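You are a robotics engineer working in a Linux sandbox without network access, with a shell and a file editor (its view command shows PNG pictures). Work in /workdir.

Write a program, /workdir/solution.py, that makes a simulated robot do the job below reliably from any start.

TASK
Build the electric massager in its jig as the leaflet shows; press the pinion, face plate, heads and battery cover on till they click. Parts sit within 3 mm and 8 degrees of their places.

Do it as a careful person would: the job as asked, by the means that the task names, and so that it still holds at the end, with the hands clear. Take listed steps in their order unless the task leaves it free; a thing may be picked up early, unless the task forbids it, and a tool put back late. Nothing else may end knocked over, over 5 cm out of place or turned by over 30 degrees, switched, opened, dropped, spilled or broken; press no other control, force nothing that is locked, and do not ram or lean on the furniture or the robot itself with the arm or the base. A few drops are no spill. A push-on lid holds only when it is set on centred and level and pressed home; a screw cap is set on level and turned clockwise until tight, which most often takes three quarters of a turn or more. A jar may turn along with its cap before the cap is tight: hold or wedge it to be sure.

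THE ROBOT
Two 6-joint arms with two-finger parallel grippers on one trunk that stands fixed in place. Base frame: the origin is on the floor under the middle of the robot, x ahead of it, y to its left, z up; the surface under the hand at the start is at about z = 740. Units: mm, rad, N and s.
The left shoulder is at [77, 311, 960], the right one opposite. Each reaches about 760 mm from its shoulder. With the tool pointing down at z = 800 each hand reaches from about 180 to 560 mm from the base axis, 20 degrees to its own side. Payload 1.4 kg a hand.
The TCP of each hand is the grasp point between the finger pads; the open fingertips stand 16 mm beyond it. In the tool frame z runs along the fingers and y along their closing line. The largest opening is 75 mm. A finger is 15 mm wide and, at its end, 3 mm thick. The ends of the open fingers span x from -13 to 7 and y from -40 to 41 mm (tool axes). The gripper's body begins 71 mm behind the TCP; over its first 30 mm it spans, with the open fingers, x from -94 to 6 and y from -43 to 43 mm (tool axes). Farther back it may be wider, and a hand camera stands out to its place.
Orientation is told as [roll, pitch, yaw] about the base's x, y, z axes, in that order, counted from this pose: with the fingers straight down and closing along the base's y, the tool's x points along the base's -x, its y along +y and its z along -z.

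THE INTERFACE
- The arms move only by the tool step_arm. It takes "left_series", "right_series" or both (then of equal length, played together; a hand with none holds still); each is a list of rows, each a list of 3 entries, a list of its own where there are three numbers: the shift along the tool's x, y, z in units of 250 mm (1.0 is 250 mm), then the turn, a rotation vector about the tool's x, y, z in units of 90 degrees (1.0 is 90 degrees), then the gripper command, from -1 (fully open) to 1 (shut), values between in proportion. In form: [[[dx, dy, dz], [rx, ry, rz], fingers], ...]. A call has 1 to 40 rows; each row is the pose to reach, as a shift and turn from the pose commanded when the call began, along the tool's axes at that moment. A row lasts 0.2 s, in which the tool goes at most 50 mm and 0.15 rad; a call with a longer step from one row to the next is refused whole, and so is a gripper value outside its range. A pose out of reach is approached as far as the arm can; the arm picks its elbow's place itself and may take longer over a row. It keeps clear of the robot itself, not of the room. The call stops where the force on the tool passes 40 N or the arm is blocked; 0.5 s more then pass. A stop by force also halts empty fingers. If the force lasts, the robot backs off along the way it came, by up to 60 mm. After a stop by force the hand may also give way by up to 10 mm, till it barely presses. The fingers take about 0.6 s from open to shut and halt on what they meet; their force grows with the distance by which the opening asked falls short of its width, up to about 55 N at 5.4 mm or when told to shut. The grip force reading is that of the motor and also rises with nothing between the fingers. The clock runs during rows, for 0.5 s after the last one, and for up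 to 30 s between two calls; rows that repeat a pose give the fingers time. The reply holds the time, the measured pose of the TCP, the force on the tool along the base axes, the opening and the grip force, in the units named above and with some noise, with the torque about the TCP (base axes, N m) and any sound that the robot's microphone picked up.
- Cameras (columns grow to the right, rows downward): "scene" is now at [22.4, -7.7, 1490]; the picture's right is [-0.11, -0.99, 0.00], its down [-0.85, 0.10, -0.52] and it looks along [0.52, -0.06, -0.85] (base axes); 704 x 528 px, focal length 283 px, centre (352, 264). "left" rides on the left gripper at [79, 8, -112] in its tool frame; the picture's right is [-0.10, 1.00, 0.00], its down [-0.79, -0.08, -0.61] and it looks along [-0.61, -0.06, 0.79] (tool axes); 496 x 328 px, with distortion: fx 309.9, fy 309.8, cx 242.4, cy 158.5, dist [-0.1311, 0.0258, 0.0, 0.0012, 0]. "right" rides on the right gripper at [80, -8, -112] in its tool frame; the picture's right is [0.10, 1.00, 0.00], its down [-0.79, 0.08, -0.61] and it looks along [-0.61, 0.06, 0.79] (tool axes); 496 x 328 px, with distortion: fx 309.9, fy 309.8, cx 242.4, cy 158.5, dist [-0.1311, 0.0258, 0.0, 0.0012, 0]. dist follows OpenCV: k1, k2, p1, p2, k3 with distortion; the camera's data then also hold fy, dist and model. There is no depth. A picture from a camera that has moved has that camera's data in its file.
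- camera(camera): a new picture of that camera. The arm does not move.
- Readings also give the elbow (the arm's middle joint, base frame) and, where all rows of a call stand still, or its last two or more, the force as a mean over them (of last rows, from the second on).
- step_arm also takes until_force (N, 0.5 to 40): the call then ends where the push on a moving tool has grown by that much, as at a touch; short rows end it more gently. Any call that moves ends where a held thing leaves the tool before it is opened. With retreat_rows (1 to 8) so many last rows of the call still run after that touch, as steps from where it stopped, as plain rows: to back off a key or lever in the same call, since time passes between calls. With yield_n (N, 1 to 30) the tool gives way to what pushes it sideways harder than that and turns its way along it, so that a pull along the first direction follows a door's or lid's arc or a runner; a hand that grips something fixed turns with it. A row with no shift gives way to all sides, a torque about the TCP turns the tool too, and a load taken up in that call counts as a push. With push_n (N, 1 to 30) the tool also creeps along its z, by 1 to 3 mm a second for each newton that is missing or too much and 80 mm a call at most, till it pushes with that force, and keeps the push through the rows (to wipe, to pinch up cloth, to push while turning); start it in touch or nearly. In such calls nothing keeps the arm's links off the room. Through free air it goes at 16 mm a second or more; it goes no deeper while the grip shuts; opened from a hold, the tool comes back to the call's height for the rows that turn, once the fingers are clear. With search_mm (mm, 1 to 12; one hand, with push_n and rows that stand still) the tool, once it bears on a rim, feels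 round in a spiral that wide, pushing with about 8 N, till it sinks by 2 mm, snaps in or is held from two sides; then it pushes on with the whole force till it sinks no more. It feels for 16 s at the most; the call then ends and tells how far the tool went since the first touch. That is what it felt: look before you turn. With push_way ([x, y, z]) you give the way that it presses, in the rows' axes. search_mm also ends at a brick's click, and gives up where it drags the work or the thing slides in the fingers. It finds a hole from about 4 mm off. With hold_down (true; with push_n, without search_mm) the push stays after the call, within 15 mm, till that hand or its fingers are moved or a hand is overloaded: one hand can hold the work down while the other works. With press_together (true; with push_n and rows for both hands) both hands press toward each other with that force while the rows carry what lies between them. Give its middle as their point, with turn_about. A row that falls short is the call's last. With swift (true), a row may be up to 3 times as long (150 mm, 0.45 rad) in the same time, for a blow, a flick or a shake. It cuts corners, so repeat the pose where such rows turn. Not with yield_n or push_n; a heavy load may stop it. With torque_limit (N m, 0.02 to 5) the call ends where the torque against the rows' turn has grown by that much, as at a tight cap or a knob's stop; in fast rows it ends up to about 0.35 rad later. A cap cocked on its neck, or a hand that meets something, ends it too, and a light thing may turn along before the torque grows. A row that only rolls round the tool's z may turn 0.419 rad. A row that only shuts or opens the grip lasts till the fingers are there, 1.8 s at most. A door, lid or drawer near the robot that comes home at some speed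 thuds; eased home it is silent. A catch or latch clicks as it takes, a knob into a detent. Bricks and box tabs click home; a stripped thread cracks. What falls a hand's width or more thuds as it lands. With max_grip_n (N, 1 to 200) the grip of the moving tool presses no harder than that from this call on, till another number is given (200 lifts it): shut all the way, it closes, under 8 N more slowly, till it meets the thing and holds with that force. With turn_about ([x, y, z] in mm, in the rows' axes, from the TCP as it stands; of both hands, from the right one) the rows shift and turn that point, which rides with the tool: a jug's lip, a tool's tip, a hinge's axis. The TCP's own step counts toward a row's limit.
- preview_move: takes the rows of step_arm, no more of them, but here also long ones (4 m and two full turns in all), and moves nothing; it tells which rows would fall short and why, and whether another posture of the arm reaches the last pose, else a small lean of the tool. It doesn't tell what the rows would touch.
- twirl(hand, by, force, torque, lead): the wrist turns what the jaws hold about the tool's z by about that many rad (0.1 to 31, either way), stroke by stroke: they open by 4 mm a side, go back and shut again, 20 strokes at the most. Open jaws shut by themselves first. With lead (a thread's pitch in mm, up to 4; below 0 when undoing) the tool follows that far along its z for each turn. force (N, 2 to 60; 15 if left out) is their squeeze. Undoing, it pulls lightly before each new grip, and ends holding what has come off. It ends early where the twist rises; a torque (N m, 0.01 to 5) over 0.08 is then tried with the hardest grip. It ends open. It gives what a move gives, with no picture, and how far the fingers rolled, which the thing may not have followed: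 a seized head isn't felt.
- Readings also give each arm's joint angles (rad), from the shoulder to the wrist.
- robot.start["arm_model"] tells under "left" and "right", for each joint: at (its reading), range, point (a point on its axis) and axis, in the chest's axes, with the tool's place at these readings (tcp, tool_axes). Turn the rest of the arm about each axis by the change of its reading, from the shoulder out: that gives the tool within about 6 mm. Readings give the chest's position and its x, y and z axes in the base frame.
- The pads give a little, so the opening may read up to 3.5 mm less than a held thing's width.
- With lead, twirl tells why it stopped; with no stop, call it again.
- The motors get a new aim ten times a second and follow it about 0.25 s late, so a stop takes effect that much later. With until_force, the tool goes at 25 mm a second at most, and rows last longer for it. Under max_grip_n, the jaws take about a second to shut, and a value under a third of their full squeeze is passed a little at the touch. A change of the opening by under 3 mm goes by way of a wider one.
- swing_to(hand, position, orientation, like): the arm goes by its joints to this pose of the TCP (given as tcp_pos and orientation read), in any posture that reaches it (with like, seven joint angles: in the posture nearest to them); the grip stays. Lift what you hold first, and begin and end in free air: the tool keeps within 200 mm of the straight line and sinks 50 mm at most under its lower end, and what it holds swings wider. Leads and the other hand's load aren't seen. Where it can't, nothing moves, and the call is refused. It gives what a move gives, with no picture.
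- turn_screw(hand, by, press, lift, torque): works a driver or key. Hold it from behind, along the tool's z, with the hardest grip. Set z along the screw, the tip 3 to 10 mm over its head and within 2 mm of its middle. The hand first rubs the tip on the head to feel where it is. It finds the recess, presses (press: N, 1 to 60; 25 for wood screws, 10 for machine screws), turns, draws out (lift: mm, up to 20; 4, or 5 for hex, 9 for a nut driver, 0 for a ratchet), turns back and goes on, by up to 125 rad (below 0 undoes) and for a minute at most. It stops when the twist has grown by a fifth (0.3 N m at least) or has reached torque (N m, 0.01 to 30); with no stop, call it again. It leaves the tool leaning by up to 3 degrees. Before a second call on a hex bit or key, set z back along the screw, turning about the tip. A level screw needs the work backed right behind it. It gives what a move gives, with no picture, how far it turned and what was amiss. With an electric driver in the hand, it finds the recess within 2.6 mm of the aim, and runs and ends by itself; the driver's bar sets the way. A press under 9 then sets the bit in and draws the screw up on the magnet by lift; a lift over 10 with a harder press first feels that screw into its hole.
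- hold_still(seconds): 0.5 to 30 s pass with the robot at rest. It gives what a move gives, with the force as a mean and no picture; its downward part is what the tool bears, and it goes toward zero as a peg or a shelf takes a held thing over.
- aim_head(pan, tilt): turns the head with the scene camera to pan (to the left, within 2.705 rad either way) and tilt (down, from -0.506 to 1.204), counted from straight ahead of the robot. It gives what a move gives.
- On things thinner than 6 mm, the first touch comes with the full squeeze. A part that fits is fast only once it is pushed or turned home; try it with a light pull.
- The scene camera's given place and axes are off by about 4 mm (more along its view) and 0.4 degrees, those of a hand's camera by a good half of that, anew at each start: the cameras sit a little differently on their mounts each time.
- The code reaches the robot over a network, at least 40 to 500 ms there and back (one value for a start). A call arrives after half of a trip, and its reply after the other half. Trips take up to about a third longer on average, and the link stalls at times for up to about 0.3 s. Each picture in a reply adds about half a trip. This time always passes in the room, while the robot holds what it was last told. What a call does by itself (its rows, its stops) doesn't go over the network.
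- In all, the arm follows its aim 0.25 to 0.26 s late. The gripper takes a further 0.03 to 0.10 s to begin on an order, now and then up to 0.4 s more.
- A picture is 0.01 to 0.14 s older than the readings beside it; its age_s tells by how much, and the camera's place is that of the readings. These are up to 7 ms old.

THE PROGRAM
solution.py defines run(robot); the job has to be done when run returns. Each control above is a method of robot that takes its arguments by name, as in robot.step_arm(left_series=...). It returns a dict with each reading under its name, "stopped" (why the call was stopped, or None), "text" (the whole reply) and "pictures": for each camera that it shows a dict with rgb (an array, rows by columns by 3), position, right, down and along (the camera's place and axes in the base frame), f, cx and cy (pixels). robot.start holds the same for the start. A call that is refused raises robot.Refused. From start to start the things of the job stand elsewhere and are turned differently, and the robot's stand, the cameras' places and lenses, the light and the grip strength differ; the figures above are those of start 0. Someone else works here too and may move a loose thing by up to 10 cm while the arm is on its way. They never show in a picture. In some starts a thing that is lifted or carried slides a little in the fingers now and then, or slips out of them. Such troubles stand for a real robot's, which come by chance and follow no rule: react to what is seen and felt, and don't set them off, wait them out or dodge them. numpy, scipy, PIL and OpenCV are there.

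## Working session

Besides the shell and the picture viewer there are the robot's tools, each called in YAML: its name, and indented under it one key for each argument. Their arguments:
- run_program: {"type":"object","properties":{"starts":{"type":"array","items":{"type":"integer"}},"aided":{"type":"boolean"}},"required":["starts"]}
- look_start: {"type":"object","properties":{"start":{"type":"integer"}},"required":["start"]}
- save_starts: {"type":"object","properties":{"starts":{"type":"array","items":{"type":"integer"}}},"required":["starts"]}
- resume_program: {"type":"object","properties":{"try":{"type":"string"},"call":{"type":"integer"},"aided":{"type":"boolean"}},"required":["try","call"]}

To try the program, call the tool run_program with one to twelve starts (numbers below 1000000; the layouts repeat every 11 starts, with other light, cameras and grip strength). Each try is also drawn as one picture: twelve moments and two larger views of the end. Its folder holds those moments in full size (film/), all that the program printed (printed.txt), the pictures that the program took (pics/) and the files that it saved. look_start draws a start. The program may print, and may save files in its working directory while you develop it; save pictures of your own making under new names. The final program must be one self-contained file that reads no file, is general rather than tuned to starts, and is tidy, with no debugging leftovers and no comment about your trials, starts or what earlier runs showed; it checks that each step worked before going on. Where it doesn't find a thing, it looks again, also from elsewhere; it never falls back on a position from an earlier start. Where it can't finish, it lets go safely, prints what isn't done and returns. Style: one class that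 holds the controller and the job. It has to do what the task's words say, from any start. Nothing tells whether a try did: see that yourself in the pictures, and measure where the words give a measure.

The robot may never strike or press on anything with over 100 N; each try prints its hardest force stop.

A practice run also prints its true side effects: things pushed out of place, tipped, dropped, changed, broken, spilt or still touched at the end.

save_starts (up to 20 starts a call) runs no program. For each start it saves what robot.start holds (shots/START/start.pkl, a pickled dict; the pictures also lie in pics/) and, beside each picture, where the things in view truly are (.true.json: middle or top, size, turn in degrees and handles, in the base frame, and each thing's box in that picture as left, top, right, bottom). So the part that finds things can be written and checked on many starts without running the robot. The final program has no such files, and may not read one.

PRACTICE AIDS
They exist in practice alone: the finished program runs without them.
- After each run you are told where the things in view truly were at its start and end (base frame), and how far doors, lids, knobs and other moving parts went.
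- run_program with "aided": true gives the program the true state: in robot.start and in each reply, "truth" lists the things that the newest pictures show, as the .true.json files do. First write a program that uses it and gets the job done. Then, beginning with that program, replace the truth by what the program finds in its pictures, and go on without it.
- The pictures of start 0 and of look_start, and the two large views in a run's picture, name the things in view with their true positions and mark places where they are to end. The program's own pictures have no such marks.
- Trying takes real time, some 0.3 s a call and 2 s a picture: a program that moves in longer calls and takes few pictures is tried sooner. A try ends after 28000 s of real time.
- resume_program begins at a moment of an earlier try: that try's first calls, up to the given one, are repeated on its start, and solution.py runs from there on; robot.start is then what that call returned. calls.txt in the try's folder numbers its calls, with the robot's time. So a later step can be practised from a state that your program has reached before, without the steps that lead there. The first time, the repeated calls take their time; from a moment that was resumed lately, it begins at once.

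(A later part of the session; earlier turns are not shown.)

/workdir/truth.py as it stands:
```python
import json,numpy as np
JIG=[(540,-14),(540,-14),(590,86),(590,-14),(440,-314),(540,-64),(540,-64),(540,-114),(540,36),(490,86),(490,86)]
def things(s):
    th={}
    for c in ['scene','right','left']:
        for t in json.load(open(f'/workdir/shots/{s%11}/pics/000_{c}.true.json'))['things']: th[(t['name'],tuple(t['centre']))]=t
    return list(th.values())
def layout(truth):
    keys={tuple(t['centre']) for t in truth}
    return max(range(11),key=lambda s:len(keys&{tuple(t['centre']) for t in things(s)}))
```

```bash
cd /workdir && wc -l src/*.py *.py && cat src/a_geometry.py
```

```text
   363 src/a_geometry.py
   275 src/b_shapes.py
   124 src/c_arm.py
   692 src/e_job.py
    23 an1.py
    15 an10.py
    12 an2.py
    15 an3.py
    17 an4.py
    23 an5.py
    28 an6.py
    12 an7.py
    15 an8.py
    20 an9.py
    45 ba0.py
    46 cal_fing.py
    41 cal_jig.py
   107 cal_parts.py
     3 core.py
    12 data.py
    49 dbg.py
    51 dev0.py
    82 devwrap.py
    35 exp1.py
   333 geo.py
    35 kin.py
    17 mont.py
     3 solution.py
    26 tplan.py
    10 truth.py
  2529 total
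import functools
import itertools
from types import SimpleNamespace as Record

import cv2
import numpy as np
from scipy.linalg import block_diag
from scipy.spatial import ConvexHull
from scipy.spatial.distance import cdist
from scipy.spatial.transform import Rotation

# ---------------------------------------------------------------- poses (4x4, mm)

X, Y, Z = np.eye(3)


def turn(vector):
    return cv2.Rodrigues(np.asarray(vector, float))[0]


def rotvec(matrix):
    return Rotation.from_matrix(matrix[:3, :3]).as_rotvec()


def pose(position=(0, 0, 0), rotation=np.eye(3)):
    result = np.eye(4)
    result[:3, :3], result[:3, 3] = rotation, position
    return result


def upright(position, yaw=0.0):
    return pose(position, turn(Z * yaw))


def inverse(frame):
    return pose(-frame[:3, :3].T @ frame[:3, 3], frame[:3, :3].T)


def carry(frame, points):
    return np.asarray(points, float) @ frame[:3, :3].T + frame[:3, 3]


def nudged(frame, step):
    """The frame shifted by step[:3] and turned about its own origin by step[3:]."""
    return pose(frame[:3, 3] + step[:3], turn(step[3:]) @ frame[:3, :3])


def difference(frame, other):
    """The step that takes other to frame."""
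    return np.r_[frame[:3, 3] - other[:3, 3], rotvec(frame[:3, :3] @ other[:3, :3].T)]


def raised(frame, height):
    return pose(Z * height) @ frame


def yaw_of(frame):
    return np.arctan2(frame[1, 0] - frame[0, 1], frame[0, 0] + frame[1, 1])


def tilt_of(frame):
    return np.arccos(np.clip(frame[2, 2], -1, 1))


def wrapped(angle, period=2 * np.pi):
    return (angle + period / 2) % period - period / 2


def unit(vectors):
    return vectors / np.maximum(np.linalg.norm(vectors, axis=-1, keepdims=True), 1e-9)


# ---------------------------------------------------------------- solids


def cylinder(radius, low, high, x=0.0, y=0.0, bore=0.0):
    return Record(planes=np.array([[0, 0, 1, -high], [0, 0, -1, low]], float),
                  radius=radius, bore=bore, centre=np.array([x, y], float),
                  span=np.array([[x - radius, y - radius, low], [x + radius, y + radius, high]], float))


def block(x0, x1, y0, y1, low, high):
    planes = [[1, 0, 0, -x1], [-1, 0, 0, x0], [0, 1, 0, -y1], [0, -1, 0, y0],
              [0, 0, 1, -high], [0, 0, -1, low]]
    return Record(planes=np.array(planes, float), radius=0.0, span=np.array([[x0, y0, low], [x1, y1, high]], float))


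def hull(points):
    return Record(planes=np.unique(ConvexHull(points).equations.round(6), axis=0), radius=0.0,
                  span=np.array([np.min(points, 0), np.max(points, 0)]))


def bounds_of(solids):
    corners = np.vstack([solid.span for solid in solids])
    return block(*np.array([corners.min(0), corners.max(0)]).T.ravel())


def round_span(start, way, centre, radius):
    """Where the rays start + t * way enter and leave an endless upright cylinder."""
    offset, flat = start[:, :2] - centre, way[:, :2]
    a = (flat ** 2).sum(1) + 1e-12
    b = (offset * flat).sum(1)
    root = np.sqrt(np.maximum(b * b - a * ((offset ** 2).sum(1) - radius ** 2), 0))
    return (-b - root) / a, (-b + root) / a


def hidden(points, eye, solids, grow):
    """Which points the solids, grown by that much, hide from the eye."""
    way = eye - points
    result = np.zeros(len(points), bool)
    for solid in solids:
        normals = solid.planes[:, :3].T
        rate = way @ normals + 1e-12
        cross = -(points @ normals + solid.planes[:, 3] - grow) / rate
        enter = np.where(rate < 0, cross, 0).max(1).clip(0)
        leave = np.where(rate > 0, cross, 1).min(1).clip(max=1)
        if solid.radius:
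            first, last = round_span(points, way, solid.centre, solid.radius + grow)
            enter, leave = np.maximum(enter, first), np.minimum(leave, last)
            if solid.bore:
                first, last = round_span(points, way, solid.centre, solid.bore - grow)
                leave = np.where((first <= enter) & (last >= leave), enter, leave)
        result |= leave > enter + 1e-6
    return result


def clearance(points, solids):
    """About how far each point is from the nearest solid; below zero inside."""
    result = np.full(points.shape[:-1], np.inf)
    for solid in solids:
        gap = (points @ solid.planes[:, :3].T + solid.planes[:, 3]).max(-1)
        if solid.radius:
            out = np.linalg.norm(points[..., :2] - solid.centre, axis=-1)
            gap = np.maximum(gap, out - solid.radius)
            if solid.bore:
                gap = np.maximum(gap, solid.bore - out)
        result = np.minimum(result, gap)
    return result


# ---------------------------------------------------------------- edges
# An edge sample is a row: point (3), direction along the edge (3), direction across it
# towards its outer side (3), and tone: 1 if the inner side is the brighter, -1 if it is
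# the darker, 0 if either may be.


def samples(points, along, out, tone):
    points = np.asarray(points, float)
    return np.hstack([points, np.broadcast_to(along, points.shape),
                      np.broadcast_to(out, points.shape), np.full((len(points), 1), tone)])


def ring(radius, z, x=0.0, y=0.0, tone=0, spacing=2.0):
    count = max(12, int(2 * np.pi * radius / spacing) // 4 * 4)
    angle = (np.arange(count) + 0.5) * 2 * np.pi / count
    out = np.c_[np.cos(angle), np.sin(angle), 0 * angle]
    return samples(out * radius + [x, y, z], np.cross(Z, out), out, tone)


def line(start, end, out, tone=0, spacing=2.0):
    start, end = np.array(start, float), np.array(end, float)
    count = max(1, round(np.linalg.norm(end - start) / spacing))
    share = (np.arange(count)[:, None] + 0.5) / count
    return samples(start + share * (end - start), unit(end - start), out, tone)


def rectangle(x0, x1, y0, y1, z, corner, tone=0, spacing=2.0):
    return np.vstack(
        [line((x, y0 + corner, z), (x, y1 - corner, z), out, tone, spacing) for x, out in ((x0, -X), (x1, X))]
        + [line((x0 + corner, y, z), (x1 - corner, y, z), out, tone, spacing) for y, out in ((y0, -Y), (y1, Y))])


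def flanks(eye, radius, low, high, x=0.0, y=0.0, tone=0, spacing=1.5):
    """The two outlines of an upright cylinder as seen from the eye."""
    to_eye = np.array([eye[0] - x, eye[1] - y])
    spread = np.arccos(min(1.0, radius / max(np.linalg.norm(to_eye), 1e-6)))
    result = []
    for angle in np.arctan2(to_eye[1], to_eye[0]) + np.array([-spread, spread]):
        out = np.array([np.cos(angle), np.sin(angle), 0])
        foot = out * radius + [x, y, 0]
        result.append(line(foot + Z * low, foot + Z * high, out, tone, spacing))
    return np.vstack(result)


# ---------------------------------------------------------------- pictures


def make_view(picture):
    """A picture with its lens and its camera's frame (x right, y down, z along the view)."""
    axes = np.array([picture["right"], picture["down"], picture["along"]]).T
    rgb = np.asarray(picture["rgb"], np.float32)
    return Record(rgb=rgb, smooth=cv2.GaussianBlur(rgb, (0, 0), 0.7), blockers=[],
                  frame=pose(picture["position"], Rotation.from_matrix(axes).as_matrix()),
                  focal=np.array([picture["f"], picture.get("fy", picture["f"])], float),
                  centre=np.array([picture["cx"], picture["cy"]], float) - 0.5,
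                  lens=np.array(picture.get("dist", np.zeros(5)), float))


def project(view, points):
    """Pixels of points; those behind the camera or far out of its view land far outside."""
    local = (np.asarray(points, float) - view.frame[:3, 3]) @ view.frame[:3, :3]
    depth = np.maximum(local[..., 2], 1e-3)
    x, y = local[..., 0] / depth, local[..., 1] / depth
    k1, k2, p1, p2, k3 = view.lens
    r2 = np.minimum(x * x + y * y, 2.0)
    scale = 1 + r2 * (k1 + r2 * (k2 + r2 * k3))
    xy = np.clip(x * y, -2, 2)
    bent = np.stack([x * scale + 2 * p1 * xy + p2 * (r2 + 2 * np.minimum(x * x, 2)),
                     y * scale + 2 * p2 * xy + p1 * (r2 + 2 * np.minimum(y * y, 2))], -1)
    return np.clip(bent * view.focal + view.centre, -1e4, 1e4)


def in_picture(view, pixels, margin=0.0):
    size = np.array(view.rgb.shape[1::-1]) - 1
    return ((pixels >= margin) & (pixels <= size - margin)).all(-1)


def colours_at(image, pixels):
    flat = pixels.reshape(-1, pixels.shape[-2], 2).astype(np.float32)
    found = cv2.remap(image, flat[..., 0], flat[..., 1], cv2.INTER_LINEAR, borderMode=cv2.BORDER_REPLICATE)
    return found.reshape(pixels.shape[:-1] + image.shape[2:])


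def unblocked(view, points):
    """Which points are in the picture and behind none of the view's blockers."""
    free = in_picture(view, project(view, points), 3)
    for frame, solids, grow in view.blockers:
        back = inverse(frame)
        local, eye = carry(back, points), carry(back, view.frame[:3, 3])
        risk = free & hidden(local, eye, [bounds_of(solids)], grow)
        if risk.any():
            free[risk] = ~hidden(local[risk], eye, solids, grow)
    return free


def visible_edges(view, shape, frame):
    """A shape's edge samples and which of them the view shows."""
    eye = carry(inverse(frame), view.frame[:3, 3])
    edges = shape.edges(eye)
    seen = ~hidden(edges[:, :3], eye, shape.solids, -0.35)
    seen[seen] = unblocked(view, carry(frame, edges[seen, :3]))
    return edges, seen


def edges_in_picture(view, edges, frame):
    """Pixel, direction along and outward direction of each edge sample."""
    points = carry(frame, edges[:, :3])
    pixels = project(view, points)
    along = unit(project(view, points + 0.1 * edges[:, 3:6] @ frame[:3, :3].T) - pixels)
    out = project(view, points + 0.1 * edges[:, 6:9] @ frame[:3, :3].T) - pixels
    across = along[:, ::-1] * [1, -1]
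    return pixels, along, across * np.where((across * out).sum(1) < 0, -1, 1)[:, None]


STRIDE = 0.5


def edge_profiles(view, pixels, along, across, tone, reach):
    """How sharply the colour changes across each sample, every STRIDE px within the reach."""
    steps = np.arange(-round(reach / STRIDE) - 1, round(reach / STRIDE) + 2) * STRIDE
    track = pixels[:, None] + steps[None, :, None] * across[:, None]
    colour = sum(colours_at(view.smooth, track + side * along[:, None]) for side in (-1, 0, 1)) / 3
    slope = (colour[:, :-2] - colour[:, 2:]) / (2 * STRIDE)
    strength = np.sqrt((slope ** 2).mean(-1))
    return strength * np.where(slope.mean(-1) * tone[:, None] < 0, 0.15, 1.0)


def nearest_edges(profiles, spread):
    """For each profile the offset (px) of its best edge, near ones preferred, and its weight."""
    middle = (profiles.shape[1] - 1) // 2
    inner = profiles[:, 1:-1]
    peak = (inner >= profiles[:, :-2]) & (inner > profiles[:, 2:])
    offsets = (np.arange(1, profiles.shape[1] - 1) - middle) * STRIDE
    merit = peak * np.sqrt(inner) * np.exp(-0.5 * (offsets / spread) ** 2)
    best = merit.argmax(1)
    rows = np.arange(len(best))
    before, top, after = (profiles[rows, best + k] for k in range(3))
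    shift = 0.5 * (before - after) / np.minimum(before - 2 * top + after, -1e-6)
    weight = (merit[rows, best] > 0) * top ** 2 / (top ** 2 + 36.0)
    return offsets[best] + np.clip(shift, -1, 1) * STRIDE, weight


def edge_rates(view, edges, frame, across):
    """How far each sample moves across its edge (px) for a step of the frame."""
    points = carry(frame, edges[:, :3])
    pixels = project(view, points)
    push = np.stack([((project(view, points + 0.01 * axis) - pixels) * across).sum(1) for axis in np.eye(3)], 1) * 100
    return np.hstack([push, np.cross(points - frame[:3, 3], push)])


def fit(shape, views, frame, prior, trust, spreads=(2.5, 1.8, 1.2, 0.9, 0.7, 0.7)):
    """Moves the frame till the shape's edges lie on those of the views.

    With no shape, each view has its own. trust is the information matrix of the prior frame. Gives the frame, the share of the
    edges that were found, their number and the information that they hold.
    """
    shown = []
    for view in views:
        edges, seen = visible_edges(view, shape or view.shape, frame)
        if seen.sum() >= 4:
            shown.append((view, edges[seen]))
    if not shown:
        return Record(frame=frame, match=0.0, count=0, information=np.zeros((6, 6)))
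    for spread in spreads:
        rates, offsets, weights = [], [], []
        for view, edges in shown:
            pixels, along, across = edges_in_picture(view, edges, frame)
            offset, weight = nearest_edges(edge_profiles(view, pixels, along, across, edges[:, 9], 2 * spread + 1), spread)
            rates.append(edge_rates(view, edges, frame, across))
            offsets.append(offset)
            weights.append(weight)
        rates, offsets, weights = np.vstack(rates), np.concatenate(offsets), np.concatenate(weights)
        step, pull = np.zeros(6), trust @ difference(prior, frame)
        for _ in range(4):
            agree = weights / (1 + ((offsets - rates @ step) / (0.7 * spread)) ** 2) ** 2
            information = rates.T @ (rates * agree[:, None])
            step = np.linalg.solve(information + trust, rates.T @ (agree * offsets) + pull)
        frame = nudged(frame, step)
    left = offsets - rates @ step
    return Record(frame=frame, match=float(np.mean(weights * np.exp(-0.5 * (left / 0.7) ** 2))),
                  count=len(left), information=information)


def best_shifts(view, shape, frame, reach, count):
    """The frames, shifted across the view by up to reach px, at which the edges match best."""
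    edges, seen = visible_edges(view, shape, frame)
    if seen.sum() < 4:
        return []
    edges = edges[seen][::max(1, seen.sum() // 250)]
    pixels, along, across = edges_in_picture(view, edges, frame)
    steps = np.arange(-round(reach), round(reach) + 1.0)
    shifts = np.stack(np.meshgrid(steps, steps), -1)
    track = pixels[:, None] + shifts.reshape(1, -1, 2)
    slope = colours_at(view.smooth, track - 0.7 * across[:, None]) - colours_at(view.smooth, track + 0.7 * across[:, None])
    strength = (slope ** 2).mean(-1) * np.where(slope.mean(-1) * edges[:, 9:] < 0, 0.02, 1.0)
    score = np.sqrt(strength / (strength + 300.0)).mean(0).reshape(shifts.shape[:2]).astype(np.float32)
    peaks = score >= cv2.dilate(score, np.ones((3, 3)))
    order = np.argsort(-score[peaks])[:count]
    depth = (carry(frame, edges[:, :3].mean(0)) - view.frame[:3, 3]) @ view.frame[:3, 2]
    return [(float(value), pose(view.frame[:3, :2] @ (shift / view.focal * depth)) @ frame)
            for value, shift in zip(score[peaks][order], shifts[peaks][order])]


def trust_of(*deviations):
    """An information matrix from three deviations in mm and three in degrees."""
    return np.diag(1 / (np.array(deviations, float) * np.repeat([1, np.pi / 180], 3)) ** 2)


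def moved_edges(edges, frame):
    return np.hstack([carry(frame, edges[:, :3]), edges[:, 3:6] @ frame[:3, :3].T, edges[:, 6:9] @ frame[:3, :3].T, edges[:, 9:]])


def locate(shape, view, frame, reach, trust, yaws=(0.0,), slack=1.0):
    """The best fit of a shape within reach px of where the frame puts it, at any of these turns."""
    starts = [start for yaw in yaws for start in best_shifts(view, shape, frame @ upright(0 * Z, yaw), reach, 3)]
    starts.sort(key=lambda start: -start[0])
    best = Record(frame=frame, match=0.0, count=0)
    for score, start in starts[:4]:
        if score > 0.85 * starts[0][0] or best.match < 0.4:
            if slack > 1:
                start = fit(shape, [view], start, start, trust, (5, 4, 3, 3, 2.5, 2)).frame
            best = max(best, fit(shape, [view], start, start, trust), key=lambda found: found.match)
    return best
```

```bash
cd /workdir && cat src/b_shapes.py src/c_arm.py core.py devwrap.py solution.py
```

```text
# ---------------------------------------------------------------- the parts
# A part's frame is at the middle of its foot, z up. A shape has edges(eye), solids, and the
# period: the turn about z after which it looks the same (0 if any turn will do).


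def shape(edges, solids, period=0.0):
    return Record(edges=edges, solids=solids, period=period)


def facing(edges, eye):
    """How squarely each sample of a level outline faces the eye, from -1 to 1."""
    return (unit(edges[:, :2]) * unit(eye[:2] - edges[:, :2])).sum(1)


def teeth(count, root, tip, z, tone=0):
    half = np.pi / count
    corners = [np.array([r * np.cos(angle), r * np.sin(angle), z])
               for k in range(count + 1)
               for r, angle in zip((root, tip, tip, root), (2 * k + np.array([-0.65, -0.22, 0.22, 0.65])) * half)]
    return np.vstack([line(a, b, np.cross(unit(b - a), Z), tone, 9) for a, b in zip(corners[:4 * count], corners[1:])])


def rounded_edge(eye, start, end, radius, faces):
    """The outline that a rounded edge between two faces (their normals) shows to the eye."""
    start, end = np.array(start, float), np.array(end, float)
    along = unit(end - start)
    to_eye = (eye - start) - along * ((eye - start) @ along)
    share = radius / np.linalg.norm(to_eye)
    for side in (-1, 1):
        out = unit(to_eye) * share + side * np.sqrt(1 - share ** 2) * np.cross(along, unit(to_eye))
        if all(out @ face >= 0 for face in faces):
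            return line(start + out * radius, end + out * radius, out)
    return np.zeros((0, 10))


SIGNS = list(itertools.product((-1, 1), repeat=2))
PINS = [(-18.0 * a, -18.0 * b) for a, b in SIGNS]


def upright_corners(eye, x, y, low, high, radius):
    return np.vstack([rounded_edge(eye, (a * (x - radius), b * (y - radius), low),
                                   (a * (x - radius), b * (y - radius), high), radius, (a * X, b * Y))
                      for a, b in SIGNS])


def wheel_shape(count, root, tip, top, bore):
    """A toothed disc with an upright hub."""
    upper, lower = teeth(count, root, tip, 4.85), teeth(count, root, tip, 0)
    mean_upper, mean_lower = (ring((root + tip) / 2, z, spacing=1.5) for z in (4.85, 0))
    crown = ring(5.6, top, spacing=1.3)
    hole = ring(bore, top, tone=-1) if bore else np.zeros((0, 10))

    def edges(eye):
        above, below = (upper, lower) if np.linalg.norm(eye) < 270 else (mean_upper, mean_lower)
        return np.vstack([above[np.abs(facing(above, eye) + 0.15) > 0.2], below[facing(below, eye) > 0.35],
                          flanks(eye, tip - 0.3, 0.3, 4.6, spacing=1.0), crown[facing(crown, eye) < 0],
                          flanks(eye, 6.05, 5.8, top - 1.2, spacing=1.2), hole])

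    return shape(edges, [cylinder(root, 0, 4.85), cylinder(6, 0, top - 0.3)], 2 * np.pi / count)


def motor_shape():
    fixed = np.vstack([ring(11.55, 29.6), ring(12, 4.3), ring(11.75, 0.2),
                       ring(4, 30.4, spacing=1.2), ring(1.7, 39.3)])
    return shape(lambda eye: np.vstack([fixed, flanks(eye, 12, 2, 28), flanks(eye, 2, 32, 39, spacing=1.0)]),
                 [cylinder(12, 0, 29.5), cylinder(2, 0, 39.2)])


def head_shape():
    nubs = [(8.55 * np.cos(angle), 8.55 * np.sin(angle)) for angle in np.arange(7) * 2 * np.pi / 7]
    fixed = np.vstack([ring(13, 0.3, spacing=1.2), ring(13, 9.7)] + [ring(1.4, 23.7, x, y, 1)[::2] for x, y in nubs])

    def edges(eye):
        cones = [line(foot[:3], tip[:3], foot[6:9], spacing=2.8) for x, y in nubs
                 for foot, tip in zip(flanks(eye, 3.3, 9.7, 10.7, x, y), flanks(eye, 1.4, 22.7, 23.7, x, y))]
        return np.vstack([fixed, flanks(eye, 13, 1, 9, spacing=1.0)] + cones)

    solids = [cylinder(radius, 9.7, top, x, y) for x, y in nubs + [(0, 0)] for radius, top in ((1.5, 23.5), (2.4, 16.5))]
    return shape(edges, [cylinder(13, 0, 9.7)] + solids, 2 * np.pi / 7)


def plate_shape():
    fixed = np.vstack([ring(47, 7.8, tone=1), ring(47, 4.4), ring(7.05, 19), ring(7.9, 7.8)]
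                      + [ring(6.63, 7.8, x, y, spacing=1.5) for x, y in PINS])
    return shape(lambda eye: np.vstack([fixed, flanks(eye, 7.9, 8.5, 18)]),
                 [cylinder(47, 4.4, 7.8), cylinder(44, 0, 4.4), cylinder(7.9, 0, 18.7)], np.pi / 2)


def battery_shape():
    label = rectangle(-5.8, 5.8, -14.25, 14.25, 18.1, 0.5, 1)

    def edges(eye):
        level = [rounded_edge(eye, middle - length, middle + length, 2, (a * out, b * Z))
                 for a, b in SIGNS for out, width, length in ((X, 7.1, 19 * Y), (Y, 19, 7 * X))
                 for middle in [a * width * out + (9 + 7 * b) * Z]]
        return np.vstack([label, upright_corners(eye, 9.1, 21, 2, 16, 2)] + level)

    return shape(edges, [block(-8.6, 8.6, -20.5, 20.5, 0.5, 17.5)], np.pi)


def switch_shape():
    fixed = np.vstack([rectangle(-7.7, 7.7, -21, 21, 11.25, 2), rectangle(-7.9, 7.9, -21.2, 21.2, 0, 2), ring(3.1, 17.6)]
                      + [rectangle(-4.05, 4.05, y - 3.35, y + 3.35, 12.15, 0.5, -1, 1.5) for y in (-13.25, 13.25)])
    return shape(lambda eye: np.vstack([fixed, flanks(eye, 3.1, 15, 17.2, spacing=1), upright_corners(eye, 7.9, 21.2, 1, 10, 1)]),
                 [block(-7.9, 7.9, -20.9, 20.9, 0, 11.25), block(-4, 4, -4, 4, 0, 14), cylinder(3.1, 0, 17.6)], np.pi)


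def cover_shape():
    fixed = np.vstack([rectangle(-27, 27, -28, 28, z, 4) for z in (0, 20.8)] + [ring(6.45, 22.1, spacing=1.2)])
    return shape(lambda eye: np.vstack([fixed, upright_corners(eye, 27, 28, 1, 19, 4)]),
                 [block(-27, 27, -25, 25, 0, 20.8), block(-24, 24, -28, 28, 0, 20.8)], np.pi)


def jig_shapes():
    """The jig's base, the housing that lies loose in it, and the two as one. Their frame is on
    the table under the cup, with the battery bay towards -y."""
    posts = [(30.7, 43.9), (-30.7, 43.9), (48.6, -22.6), (-48.6, -22.6)]
    base = np.vstack([rectangle(-62, 62, -124, 68, 7.6, 10, 0, 3)] + [ring(6, 38.9, x, y) for x, y in posts]
                     + [ring(4.3, 9.4, x, y, -1) for x in (-50.1, 50.1) for y in (56.15, -112.2)])
    housing = np.vstack(
        [ring(47, 60, tone=1), ring(44.45, 60, tone=-1), ring(12.5, 37, tone=-1),
         rectangle(-25, 25, -101.2, -53.1, 42.9, 2.5, 1), rectangle(-21.65, 21.65, -75.75, -56.45, 42.9, 1.5, -1),
         rectangle(-21.65, 21.65, -97.8, -80.5, 42.9, 1.5, -1)]
        + [ring(6, 47.2, x, y, 1) for x, y in PINS] + [ring(1.4, 63.2, x, y) for x, y in PINS])

    def base_edges(eye):
        return np.vstack([base] + [flanks(eye, 6, 14, 36, x, y, 0, 2) for x, y in posts])

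    def housing_edges(eye):
        return np.vstack([housing, flanks(eye, 47, 38, 58)] + [flanks(eye, 2, 50, 61, x, y) for x, y in PINS])

    solids = ([cylinder(47, 15, 60, bore=44.45), cylinder(47, 15, 37), cylinder(40, 7.6, 15),
               block(-27, 27, -104, -40, 22, 38), block(-25, 25, -101.2, -53.1, 30, 42.9),
               block(-40, 40, -100, -72, 7.6, 22), block(-62, 62, -124, 68, 0, 7.6)]
              + [cylinder(6, 7.6, 38.9, x, y) for x, y in posts] + [cylinder(5, 22, 31, x, -86) for x in (-33.8, 33.8)]
              + [cylinder(radius, 30, top, x, y) for x, y in PINS for radius, top in ((6, 47.2), (2, 63))])
    return (shape(base_edges, solids), shape(housing_edges, solids),
            shape(lambda eye: np.vstack([base_edges(eye), housing_edges(eye)]), solids))


def with_plate(form):
    """The housing's shape once the face plate covers its cup."""
    plate = np.vstack([ring(47, 63.4, tone=1), ring(47, 60), ring(7.05, 74.6), ring(7.9, 63.4)])
    return shape(lambda eye: np.vstack([form.edges(eye), plate, flanks(eye, 7.9, 64, 73.5)]),
                 form.solids + [cylinder(47, 59, 63.4), cylinder(7.9, 59, 74.3)])


BASE, HOUSING, JIG = jig_shapes()


def grip(width, low, yaw=None, ahead=(1.0,)):
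    """A way to hold a part: its width there, the fingertips' height over its foot, the hand's
    yaw (modulo half a turn; None if any), and how far past its middle the fingertips may be."""
    return Record(width=width, low=low, yaw=yaw, ahead=ahead)


def part(name, form, bulk, grips, seats, entry, pressed=False, symmetry=0.0, brim=None):
    """bulk: solids for the hand to keep clear of. seats: its places in the jig's frame. entry:
    how high over a seat it meets what it goes on. symmetry: the turn after which it fits again."""
    return Record(name=name, shape=form, bulk=bulk or form.solids, grips=grips, seats=seats, entry=entry,
                  pressed=pressed, symmetry=symmetry, brim=brim, height=bounds_of(form.solids).span[1, 2],
                  radius=max(solid.radius or np.hypot(*solid.span[1, :2]) for solid in form.solids))


MOTOR = part("motor", motor_shape(), None, [grip(24, 23)], [upright((0, 0, 16.3))], 20.7)
PINION = part("pinion", wheel_shape(12, 8.85, 10, 12, 2.05), None, [grip(12, 6.5)],
              [upright((0, 0, 47.2))], 8.5, pressed=True)
GEAR = part("gear", wheel_shape(22, 16.3, 17.7, 26, 0), None, [grip(12, 13)],
            [upright((x, y, 47.2)) for x, y in PINS], 16, brim=(11, 4.85))
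PLATE = part("face plate", plate_shape(), None, [grip(16, 9)], [upright((0, 0, 55.6))], 13.2,
             pressed=True, symmetry=np.pi / 2, brim=(34, 7.8))
HEAD = part("head", head_shape(), [cylinder(13, 0, 10), cylinder(11.5, 0, 24)], [grip(26, 2.5)],
            [upright((x, y, 65.5)) for x, y in PINS], 7.7, pressed=True)
SWITCH = part("switch", switch_shape(), None, [grip(16, 6.5, 0.5 * np.pi), grip(42, 6.5, 0.0)],
              [upright((0, -89.15, 38), np.pi / 2)], 5, symmetry=np.pi)
BATTERY = part("battery", battery_shape(), None, [grip(18, 9, 0.5 * np.pi), grip(42, 9, 0.0)],
               [upright((0, -66.1, 38), np.pi / 2)], 5, symmetry=np.pi)
COVER = part("battery cover", cover_shape(), None,
             [grip(54, 12, 0.5 * np.pi, (1.0, -12.0, -20.0)), grip(56, 12, 0.0, (1.0, -12.0, -20.0))],
             [upright((0, -77.15, 38), np.pi / 2)], 5, pressed=True, symmetry=np.pi)
LEAFLET_ORDER = [MOTOR, PINION, GEAR, PLATE, HEAD, SWITCH, BATTERY, COVER]


# ---------------------------------------------------------------- the hand (tool frame)

FINGER_APEX = np.array([7.0, 0, 15.3])
FINGER_TIP = np.array([1.5, 0, 15.6])
# Cuts through a finger: z, the x of its near and far side, and how thick it is at each.
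FINGER_CUTS = np.array([[16, 7, -4.3, 1.8, 1.8], [1.3, 6.3, -18, 4.8, 3], [-12, 5.7, -30, 7.6, 4],
                        [-50, 6, -64, 23.2, 15], [-71, 6, -84, 28, 28]])
HAND_BODY = [(-94, 6, -45, 45, -101, -71), (-80, -8, -36, 36, -200, -101), (6, 80, -22, 22, -150, -125)]


def finger_cut(z, gap, side):
    """The four corners of a finger's cut at z."""
    near, far, thick_near, thick_far = (np.interp(-z, -FINGER_CUTS[:, 0], column) for column in FINGER_CUTS.T[1:])
    return np.array([(x, side * (gap / 2 + out), z) for x, out in ((near, 0), (near, thick_near), (far, thick_far), (far, 0))])


def hand_solids(gap):
    fingers = [hull(np.vstack([finger_cut(z, gap, side) for z in span]))
               for side in (-1, 1) for span in ((16, 1.3, -12), (-12, -50, -71))]
    return fingers + [block(*box) for box in HAND_BODY] + [block(-60, 8, -75, 75, -80, -60)]


@functools.cache
def finger_points(gap):
    """Points on the fingers' faces, close together near the tips."""
    points = []
    for side, z in itertools.product((-1, 1), np.r_[16:-14:-2.5, -16:-72:-6]):
        corners = finger_cut(z, gap, side)
        for a, b in zip(corners, np.roll(corners, 1, 0)):
            count = int(np.linalg.norm(b - a) / (3 if z > -15 else 9)) + 1
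            points.append(a + np.arange(count)[:, None] / count * (b - a))
    return np.vstack(points)


def body_points(mount):
    """Points on the hand's body and on its camera."""
    boxes = [np.array(list(itertools.product(*(np.linspace(box[k], box[k + 1], 3) for k in (0, 2, 4))))) for box in HAND_BODY]
    camera = itertools.product((-21, 0, 21), (-21, 0, 21), (-23, 1))
    return np.vstack(boxes + [carry(mount, list(camera))])


def finger_shape(gap):
    """The fingers' outlines as their own camera sees them."""
    outer = [(6.94, 1.49, 15), (5.58, 7.57, -11.96), (5.9, 23.19, -50)]
    inner = [(-4.24, 0, 15.93), (-17.95, 0.06, 1.33), (-45, 1.85, -29)]
    lines = []
    for side in (-1, 1):
        for corners, way in ((outer, side), (inner, -side)):
            corners = [(x, side * (gap / 2 + out), z) for x, out, z in corners]
            lines += [line(a, b, way * Y, -1, 3) for a, b in zip(corners, corners[1:])]
    fixed = np.vstack(lines)
    return shape(lambda eye: fixed, [])


def fit_fingers(views, mount):
    """Where a camera on this mount sees the fingers, against where they should be."""
    own = [Record(**{**vars(view), "frame": mount, "blockers": [], "shape": finger_shape(view.gap)}) for view in views]
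    start = pose(np.median([best_shifts(view, view.shape, np.eye(4), 13, 1)[0][1][:3, 3] for view in own], 0))
    return fit(None, own, start, np.eye(4), trust_of(1, 1, 1, 0.05, 0.05, 0.05), (4, 3, 2, 2, 1.5, 1, 1, 0.8)).frame


def leaning(yaw, lean):
    """The tool's axes when it leans from straight down towards the heading yaw."""
    return turn(Z * yaw) @ turn(Y * (np.pi - lean))


def grasp_frame(hold, yaw, lean, ahead):
    """The tool's frame in the frame of a part that it holds."""
    axes = leaning(yaw, lean)
    position = ahead * np.array([np.cos(yaw), np.sin(yaw), 0]) - axes @ FINGER_TIP
    position[2] = hold.low - (axes @ FINGER_APEX)[2]
    return pose(position, axes)


def squared_up(in_tool, hold):
    """A part's frame in the tool once the pads have closed on it, and so centred and turned it."""
    across = in_tool[1, :3] * [1, 1, 0]
    if hold.yaw is not None:
        across = np.round(across)
    rotation = turn(np.cross(in_tool[:3, :3] @ unit(across), Y)) @ in_tool[:3, :3]
    middle = Z * (hold.low + 3)
    return pose(carry(in_tool, middle) * [1, 0, 1] - rotation @ middle, rotation)


def held_trust(tool, part, slack):
    """The information matrix of a held part's frame. It can slide only along the pads."""
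    axes = block_diag(tool[:3, :3], tool[:3, :3])
    spread = axes @ np.linalg.inv(trust_of(1.2 * slack, 0.5, 1.2 * slack, 0.6, 0.9 * slack, 0.6)) @ axes.T
    spread[5, 5] += 0.0 if part.symmetry == np.pi else 0.01
    return np.linalg.inv(spread)


# ---------------------------------------------------------------- the arms
# An arm's six angles: heading, upper arm's slope from upright, elbow's bend, wrist's bend,
# wrist's side swing, and the roll about the tool's z.

ARM_AXES = (Z, Y, Y, Y, X, Z)
TOOL_AT_REST = np.diag([-1.0, 1.0, -1.0])


def tool_reading(reply, side):
    return pose(reply[side + "_tcp_pos"], Rotation.from_euler("xyz", reply[side + "_orientation"]).as_matrix() @ TOOL_AT_REST)


def make_arm(start, side):
    """An arm's dimensions and limits, from the robot's own model of it."""
    model, used = start["arm_model"][side], [0, 1, 3, 4, 5, 6]
    chest = pose(start["chest position"], np.array(start["chest axes"]).T)
    points, axes = np.array(model["point"])[used] + chest[:3, 3], np.array(model["axis"])[used]
    tool = pose(model["tcp"] + chest[:3, 3], Rotation.from_matrix(np.array(model["tool_axes"]).T).as_matrix())
    wrist = points[5] + axes[5] * ((points[4] - points[5]) @ axes[5])
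    lengths = np.linalg.norm([points[2] - points[1], points[3] - points[2], wrist - points[3]], axis=1)
    arm = Record(side=side, base=np.r_[points[0, :2], points[1, 2]], lengths=lengths,
                 shoulder=np.linalg.norm(points[1, :2] - points[0, :2]), wrist=carry(inverse(tool), wrist))
    angles = angles_for(arm, tool)
    sense = np.sign([axis @ joint[:3, :3] @ own for axis, joint, own in zip(axes, arm_chain(arm, angles), ARM_AXES)])
    travel = np.array(model["range"])[used] - np.array(model["at"])[used, None]
    arm.limits = np.sort(angles[:, None] + sense[:, None] * travel, axis=1)
    return arm


def arm_chain(arm, angles):
    """The frames of the six joints, and last that of the tool."""
    frame, frames = np.eye(4), []
    for offset, axis, angle in zip([arm.base, X * arm.shoulder, *np.outer(arm.lengths, Z), 0 * Z], ARM_AXES, angles):
        frame = frame @ pose(offset, turn(axis * angle))
        frames.append(frame)
    return frames + [frame @ pose(-arm.wrist)]


def angles_for(arm, tools):
    """The angles for one tool frame or many. Out of reach, the elbow's bend is below zero."""
    axes = tools[..., :3, :3]
    wrist = tools[..., :3, 3] + axes @ arm.wrist - arm.base
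    heading = np.arctan2(wrist[..., 1], wrist[..., 0])
    cos, sin = np.cos(heading)[..., None], np.sin(heading)[..., None]
    outward, sideways = cos * axes[..., 0, :] + sin * axes[..., 1, :], cos * axes[..., 1, :] - sin * axes[..., 0, :]
    slope = np.arctan2(outward[..., 2], axes[..., 2, 2]) % (2 * np.pi)
    upper, fore, hand = arm.lengths
    out = np.hypot(wrist[..., 0], wrist[..., 1]) - arm.shoulder - hand * np.sin(slope)
    up = wrist[..., 2] - hand * np.cos(slope)
    stretch = (out ** 2 + up ** 2 - upper ** 2 - fore ** 2) / (2 * upper * fore)
    elbow = np.arccos(np.clip(stretch, -1, 1)) - np.maximum(stretch - 1, 0)
    shoulder = np.arctan2(out, up) - np.arctan2(fore * np.sin(elbow), upper + fore * np.cos(elbow))
    return np.stack([heading, shoulder, elbow, slope - shoulder - elbow, -np.arcsin(np.clip(sideways[..., 2], -1, 1)),
                     np.arctan2(sideways[..., 0], sideways[..., 1])], -1)


# An arm's 21 errors: its joints' zeros, the sag of its three bends, and a step of its base
# and of its tool.


def sag_levers(angles, arm):
    """How far out the wrist is from each of the three bends, in units of 500 mm."""
    reach = arm.lengths * np.sin(np.cumsum(angles[..., 1:4], -1))
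    return np.cumsum(reach[..., ::-1], -1)[..., ::-1] / 500


def true_angles(arm, angles):
    result = angles + arm.errors[:6]
    result[..., 1:4] += arm.errors[6:9] * sag_levers(angles, arm)
    return result


def base_error(arm):
    return nudged(pose(arm.base), arm.errors[9:15]) @ pose(-arm.base)


def true_tool(arm, angles):
    """Where the tool truly is when the motors read these angles."""
    return base_error(arm) @ arm_chain(arm, true_angles(arm, angles))[-1] @ nudged(np.eye(4), arm.errors[15:])


def angles_to_read(arm, tools):
    """What the motors read when the tool is truly at these frames."""
    angles = angles_for(arm, inverse(base_error(arm)) @ tools @ inverse(nudged(np.eye(4), arm.errors[15:])))
    return angles - (true_angles(arm, angles - arm.errors[:6]) - (angles - arm.errors[:6]))


def turn_rates(point, origin, axes):
    """The steps of a frame at the point for turns about the axes (rows) through the origin."""
    return np.vstack([np.cross(axes, point - origin).T, np.transpose(axes)])


def joint_rates(chain, point):
    return np.hstack([turn_rates(point, joint[:3, 3], [joint[:3, :3] @ axis]) for joint, axis in zip(chain, ARM_AXES)])


def error_rates(arm, angles, point):
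    """The steps of a frame at the point, which rides with the tool, for each of the arm's errors."""
    chain = [base_error(arm) @ frame for frame in arm_chain(arm, true_angles(arm, angles))]
    joints, tool = joint_rates(chain, point), chain[-1]
    return np.hstack([joints, joints[:, 1:4] * sag_levers(angles, arm), np.eye(6, 3), turn_rates(point, arm.base + arm.errors[9:12], np.eye(3)),
                      np.eye(6, 3) @ tool[:3, :3], turn_rates(point, tool[:3, 3], tool[:3, :3].T)])


def error_trust(arm):
    """The information matrix of an arm's errors before it has seen anything. The readings are
    off by degrees but only by millimetres, so the base's step must offset the joints' zeros."""
    spread = np.r_[np.radians([0.8, 1.0, 1.2, 3.5, 2.0, 3.0, 0.7, 0.7, 0.7]), 6, 6, 6,
                   np.radians([0.25] * 3), 1, 1, 1, np.radians([0.3] * 3)]
    chain = arm_chain(arm, angles_for(arm, pose(arm.base + [330, 0, -100], leaning(0, 0))))
    mix = np.eye(21)
    mix[9:12, :6] = joint_rates(chain, chain[-1][:3, 3])[:3]
    return mix.T @ np.diag(spread ** -2.0) @ mix


def ease_of(arm, tools):
    """How well the arm's joints suit these tool frames: up to 1, and below 0 if they don't."""
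    angles = angles_to_read(arm, tools)
    both = np.stack([angles, true_angles(arm, angles)])
    room = np.minimum(both - arm.limits[:, 0], arm.limits[:, 1] - both).min(0)
    room[..., 2] = both[..., 2].min(0) - 0.12
    return np.minimum((room - 0.1) / [0.2, 0.2, 0.55, 0.25, 0.6, 0.2], 1).min(-1)
import glob
for f in sorted(glob.glob('/workdir/src/*.py')): exec(compile(open(f).read(),f,'exec'))
np.set_printoptions(precision=2,suppress=True,linewidth=190)
import re,core,pickle,time,os,traceback,sys
from core import *
import truth as T
KIND={'nylon gear':GEAR,'switch module':SWITCH,'battery pack':BATTERY,'small motor':MOTOR,'brass pinion':PINION,'massage head':HEAD,'battery cover':COVER,'face plate':PLATE}
class Recorder:
    def __init__(s,robot):
        s.robot=robot;s.start=robot.start;s.Refused=robot.Refused;s.f=open('rec.pkl','wb');s.n=0;pickle.dump(('start',{},robot.start),s.f)
    def __getattr__(s,name):
        def call(**kw):
            r=getattr(s.robot,name)(**kw);s.n+=1;s.last=r;pickle.dump((name,kw,r),s.f);s.f.flush();return r
        return call
def records(folder):
    with open(folder+'/rec.pkl','rb') as f:
        while True:
            try: yield pickle.load(f)
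            except EOFError: return
class Done(Exception): pass
class Replay:
    def __init__(s,folder):
        s.it=records(folder);s.start=next(s.it)[2];s.n=0;s.Refused=RuntimeError
    def __getattr__(s,name):
        def call(**kw):
            try: n,k,r=next(s.it)
            except StopIteration: raise Done('end of record')
            s.n+=1
            if n!=name or k.get('camera')!=kw.get('camera'): raise Done(f'diverged at {s.n}: {name} vs {n}')
            return r
        return call
def fmt(w):
    if isinstance(w,np.ndarray) and w.shape==(6,): w=np.r_[w[:3],np.degrees(w[3:])]
    if isinstance(w,(np.ndarray,list,tuple)): return '['+' '.join(fmt(x) for x in (w.tolist() if isinstance(w,np.ndarray) else w))+']'
    if isinstance(w,(float,np.floating)): return f'{w:.2f}' if abs(w)<1 else f'{w:.1f}'
    return str(w)
def overlay(view,items,scale=3,size=420,pad=25):
    im=cv2.resize(view.rgb.astype(np.uint8)[...,::-1],None,fx=scale,fy=scale,interpolation=cv2.INTER_CUBIC);allp=[]
    for form,frame in items:
        e,seen=visible_edges(view,form,frame)
        allp.append(project(view,carry(frame,e[:,:3])));e=e[seen]
        if not len(e): continue
        px,al,ac=edges_in_picture(view,e,frame)
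        off,w=nearest_edges(edge_profiles(view,px,al,ac,e[:,9],3),1.0)
        for p,o,ww in zip(px,off,w):
            col=(0,255,0) if abs(o)<0.6 and ww>0.3 else (0,0,255) if ww>0.3 else (255,128,0)
            cv2.circle(im,tuple(np.round(((p+.5)*scale-.5)*16).astype(int)),14,col,-1,cv2.LINE_AA,4)
    if pad is not None:
        p=allp[0];a=np.maximum((p.min(0)-pad)*scale,0).astype(int);b=np.maximum((p.max(0)+pad)*scale,a+9).astype(int)
        if a[0]<im.shape[1]-5 and a[1]<im.shape[0]-5: im=im[a[1]:b[1],a[0]:b[0]]
    if view.rgb.shape[0]==328: im=im[::-1,::-1]
    k=size/max(im.shape[:2]);return cv2.resize(im,None,fx=k,fy=k,interpolation=cv2.INTER_AREA if k<1 else cv2.INTER_CUBIC)
class Dev(MassagerBuilder):
    out='.'
    def trace(s,*words,text=False,views=None,found=None,form=None):
        extra=''
        if text: extra=' | '+' / '.join(l for l in s.reply['text'].split('\n') if not re.match(r'(left|right)_[a-z_ ]+:|time_s|chest|head pan|(left|right) joints allow',l))
        with open(s.out+'/trace.txt','a') as f: print(f"{s.robot.n:3d} t{s.reply['time_s']:.0f}",*map(fmt,words),extra,file=f)
        if views:
            os.makedirs(s.out+'/ov',exist_ok=True)
            for k,v in enumerate(views): cv2.imwrite(f'{s.out}/ov/{s.robot.n:03d}_{k}.jpg',overlay(v,[(form,found.frame)]+([(JIG,s.jig)] if form is not JIG else [])))
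def go(robot,cls=Dev):
    t0=time.time();c0=time.process_time();r=Recorder(robot)
    try: cls(r).build()
    except Exception: print(traceback.format_exc()[-900:])
    print('calls',r.n,'real %.0f cpu %.0f'%(time.time()-t0,time.process_time()-c0))
class Aided(Dev):
    def find_jig(s):
        r=s.robot.camera(camera='scene');L=T.layout(r['truth']);s.jig=s.jig_from_scene=pose([T.JIG[L][0]+2,T.JIG[L][1]+26,740])
    def detect(s,view):
        out=[]
        for t in s.robot.last['truth']:
            if t['name'] in KIND and unblocked(s.with_things(view),np.array([t['centre']],float)+[0,0,25])[0] and abs(t['foot_top_z'][0]-740)<4:
                if t['tilt']>15: s.trace('TIPPED',t);continue
                out.append((KIND[t['name']],upright([*t['centre'][:2],740],np.radians(t['yaw']))))
        return out
    def confirm(s,thing,found):
        d=[np.linalg.norm(np.array(t['centre'][:2])-found.frame[:2,3]) for t in s.robot.last['truth'] if KIND.get(t['name']) is thing.part]
        if d and min(d)>15: s.trace('FALSE SIGHT',min(d),found.match);return False
        return True
    def recover(s):
        for a in s.arms:
            if a.held:
                s.robot.camera(camera=a.side);s.trace('truth',[(t['centre'],t['tilt']) for t in s.robot.last['truth'] if KIND.get(t['name']) is a.held.part],s.tool(a)[:3,3])
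        super().recover()
import sys;sys.path.insert(0,'/workdir')
import devwrap
def run(robot): devwrap.go(robot,devwrap.Aided)
```

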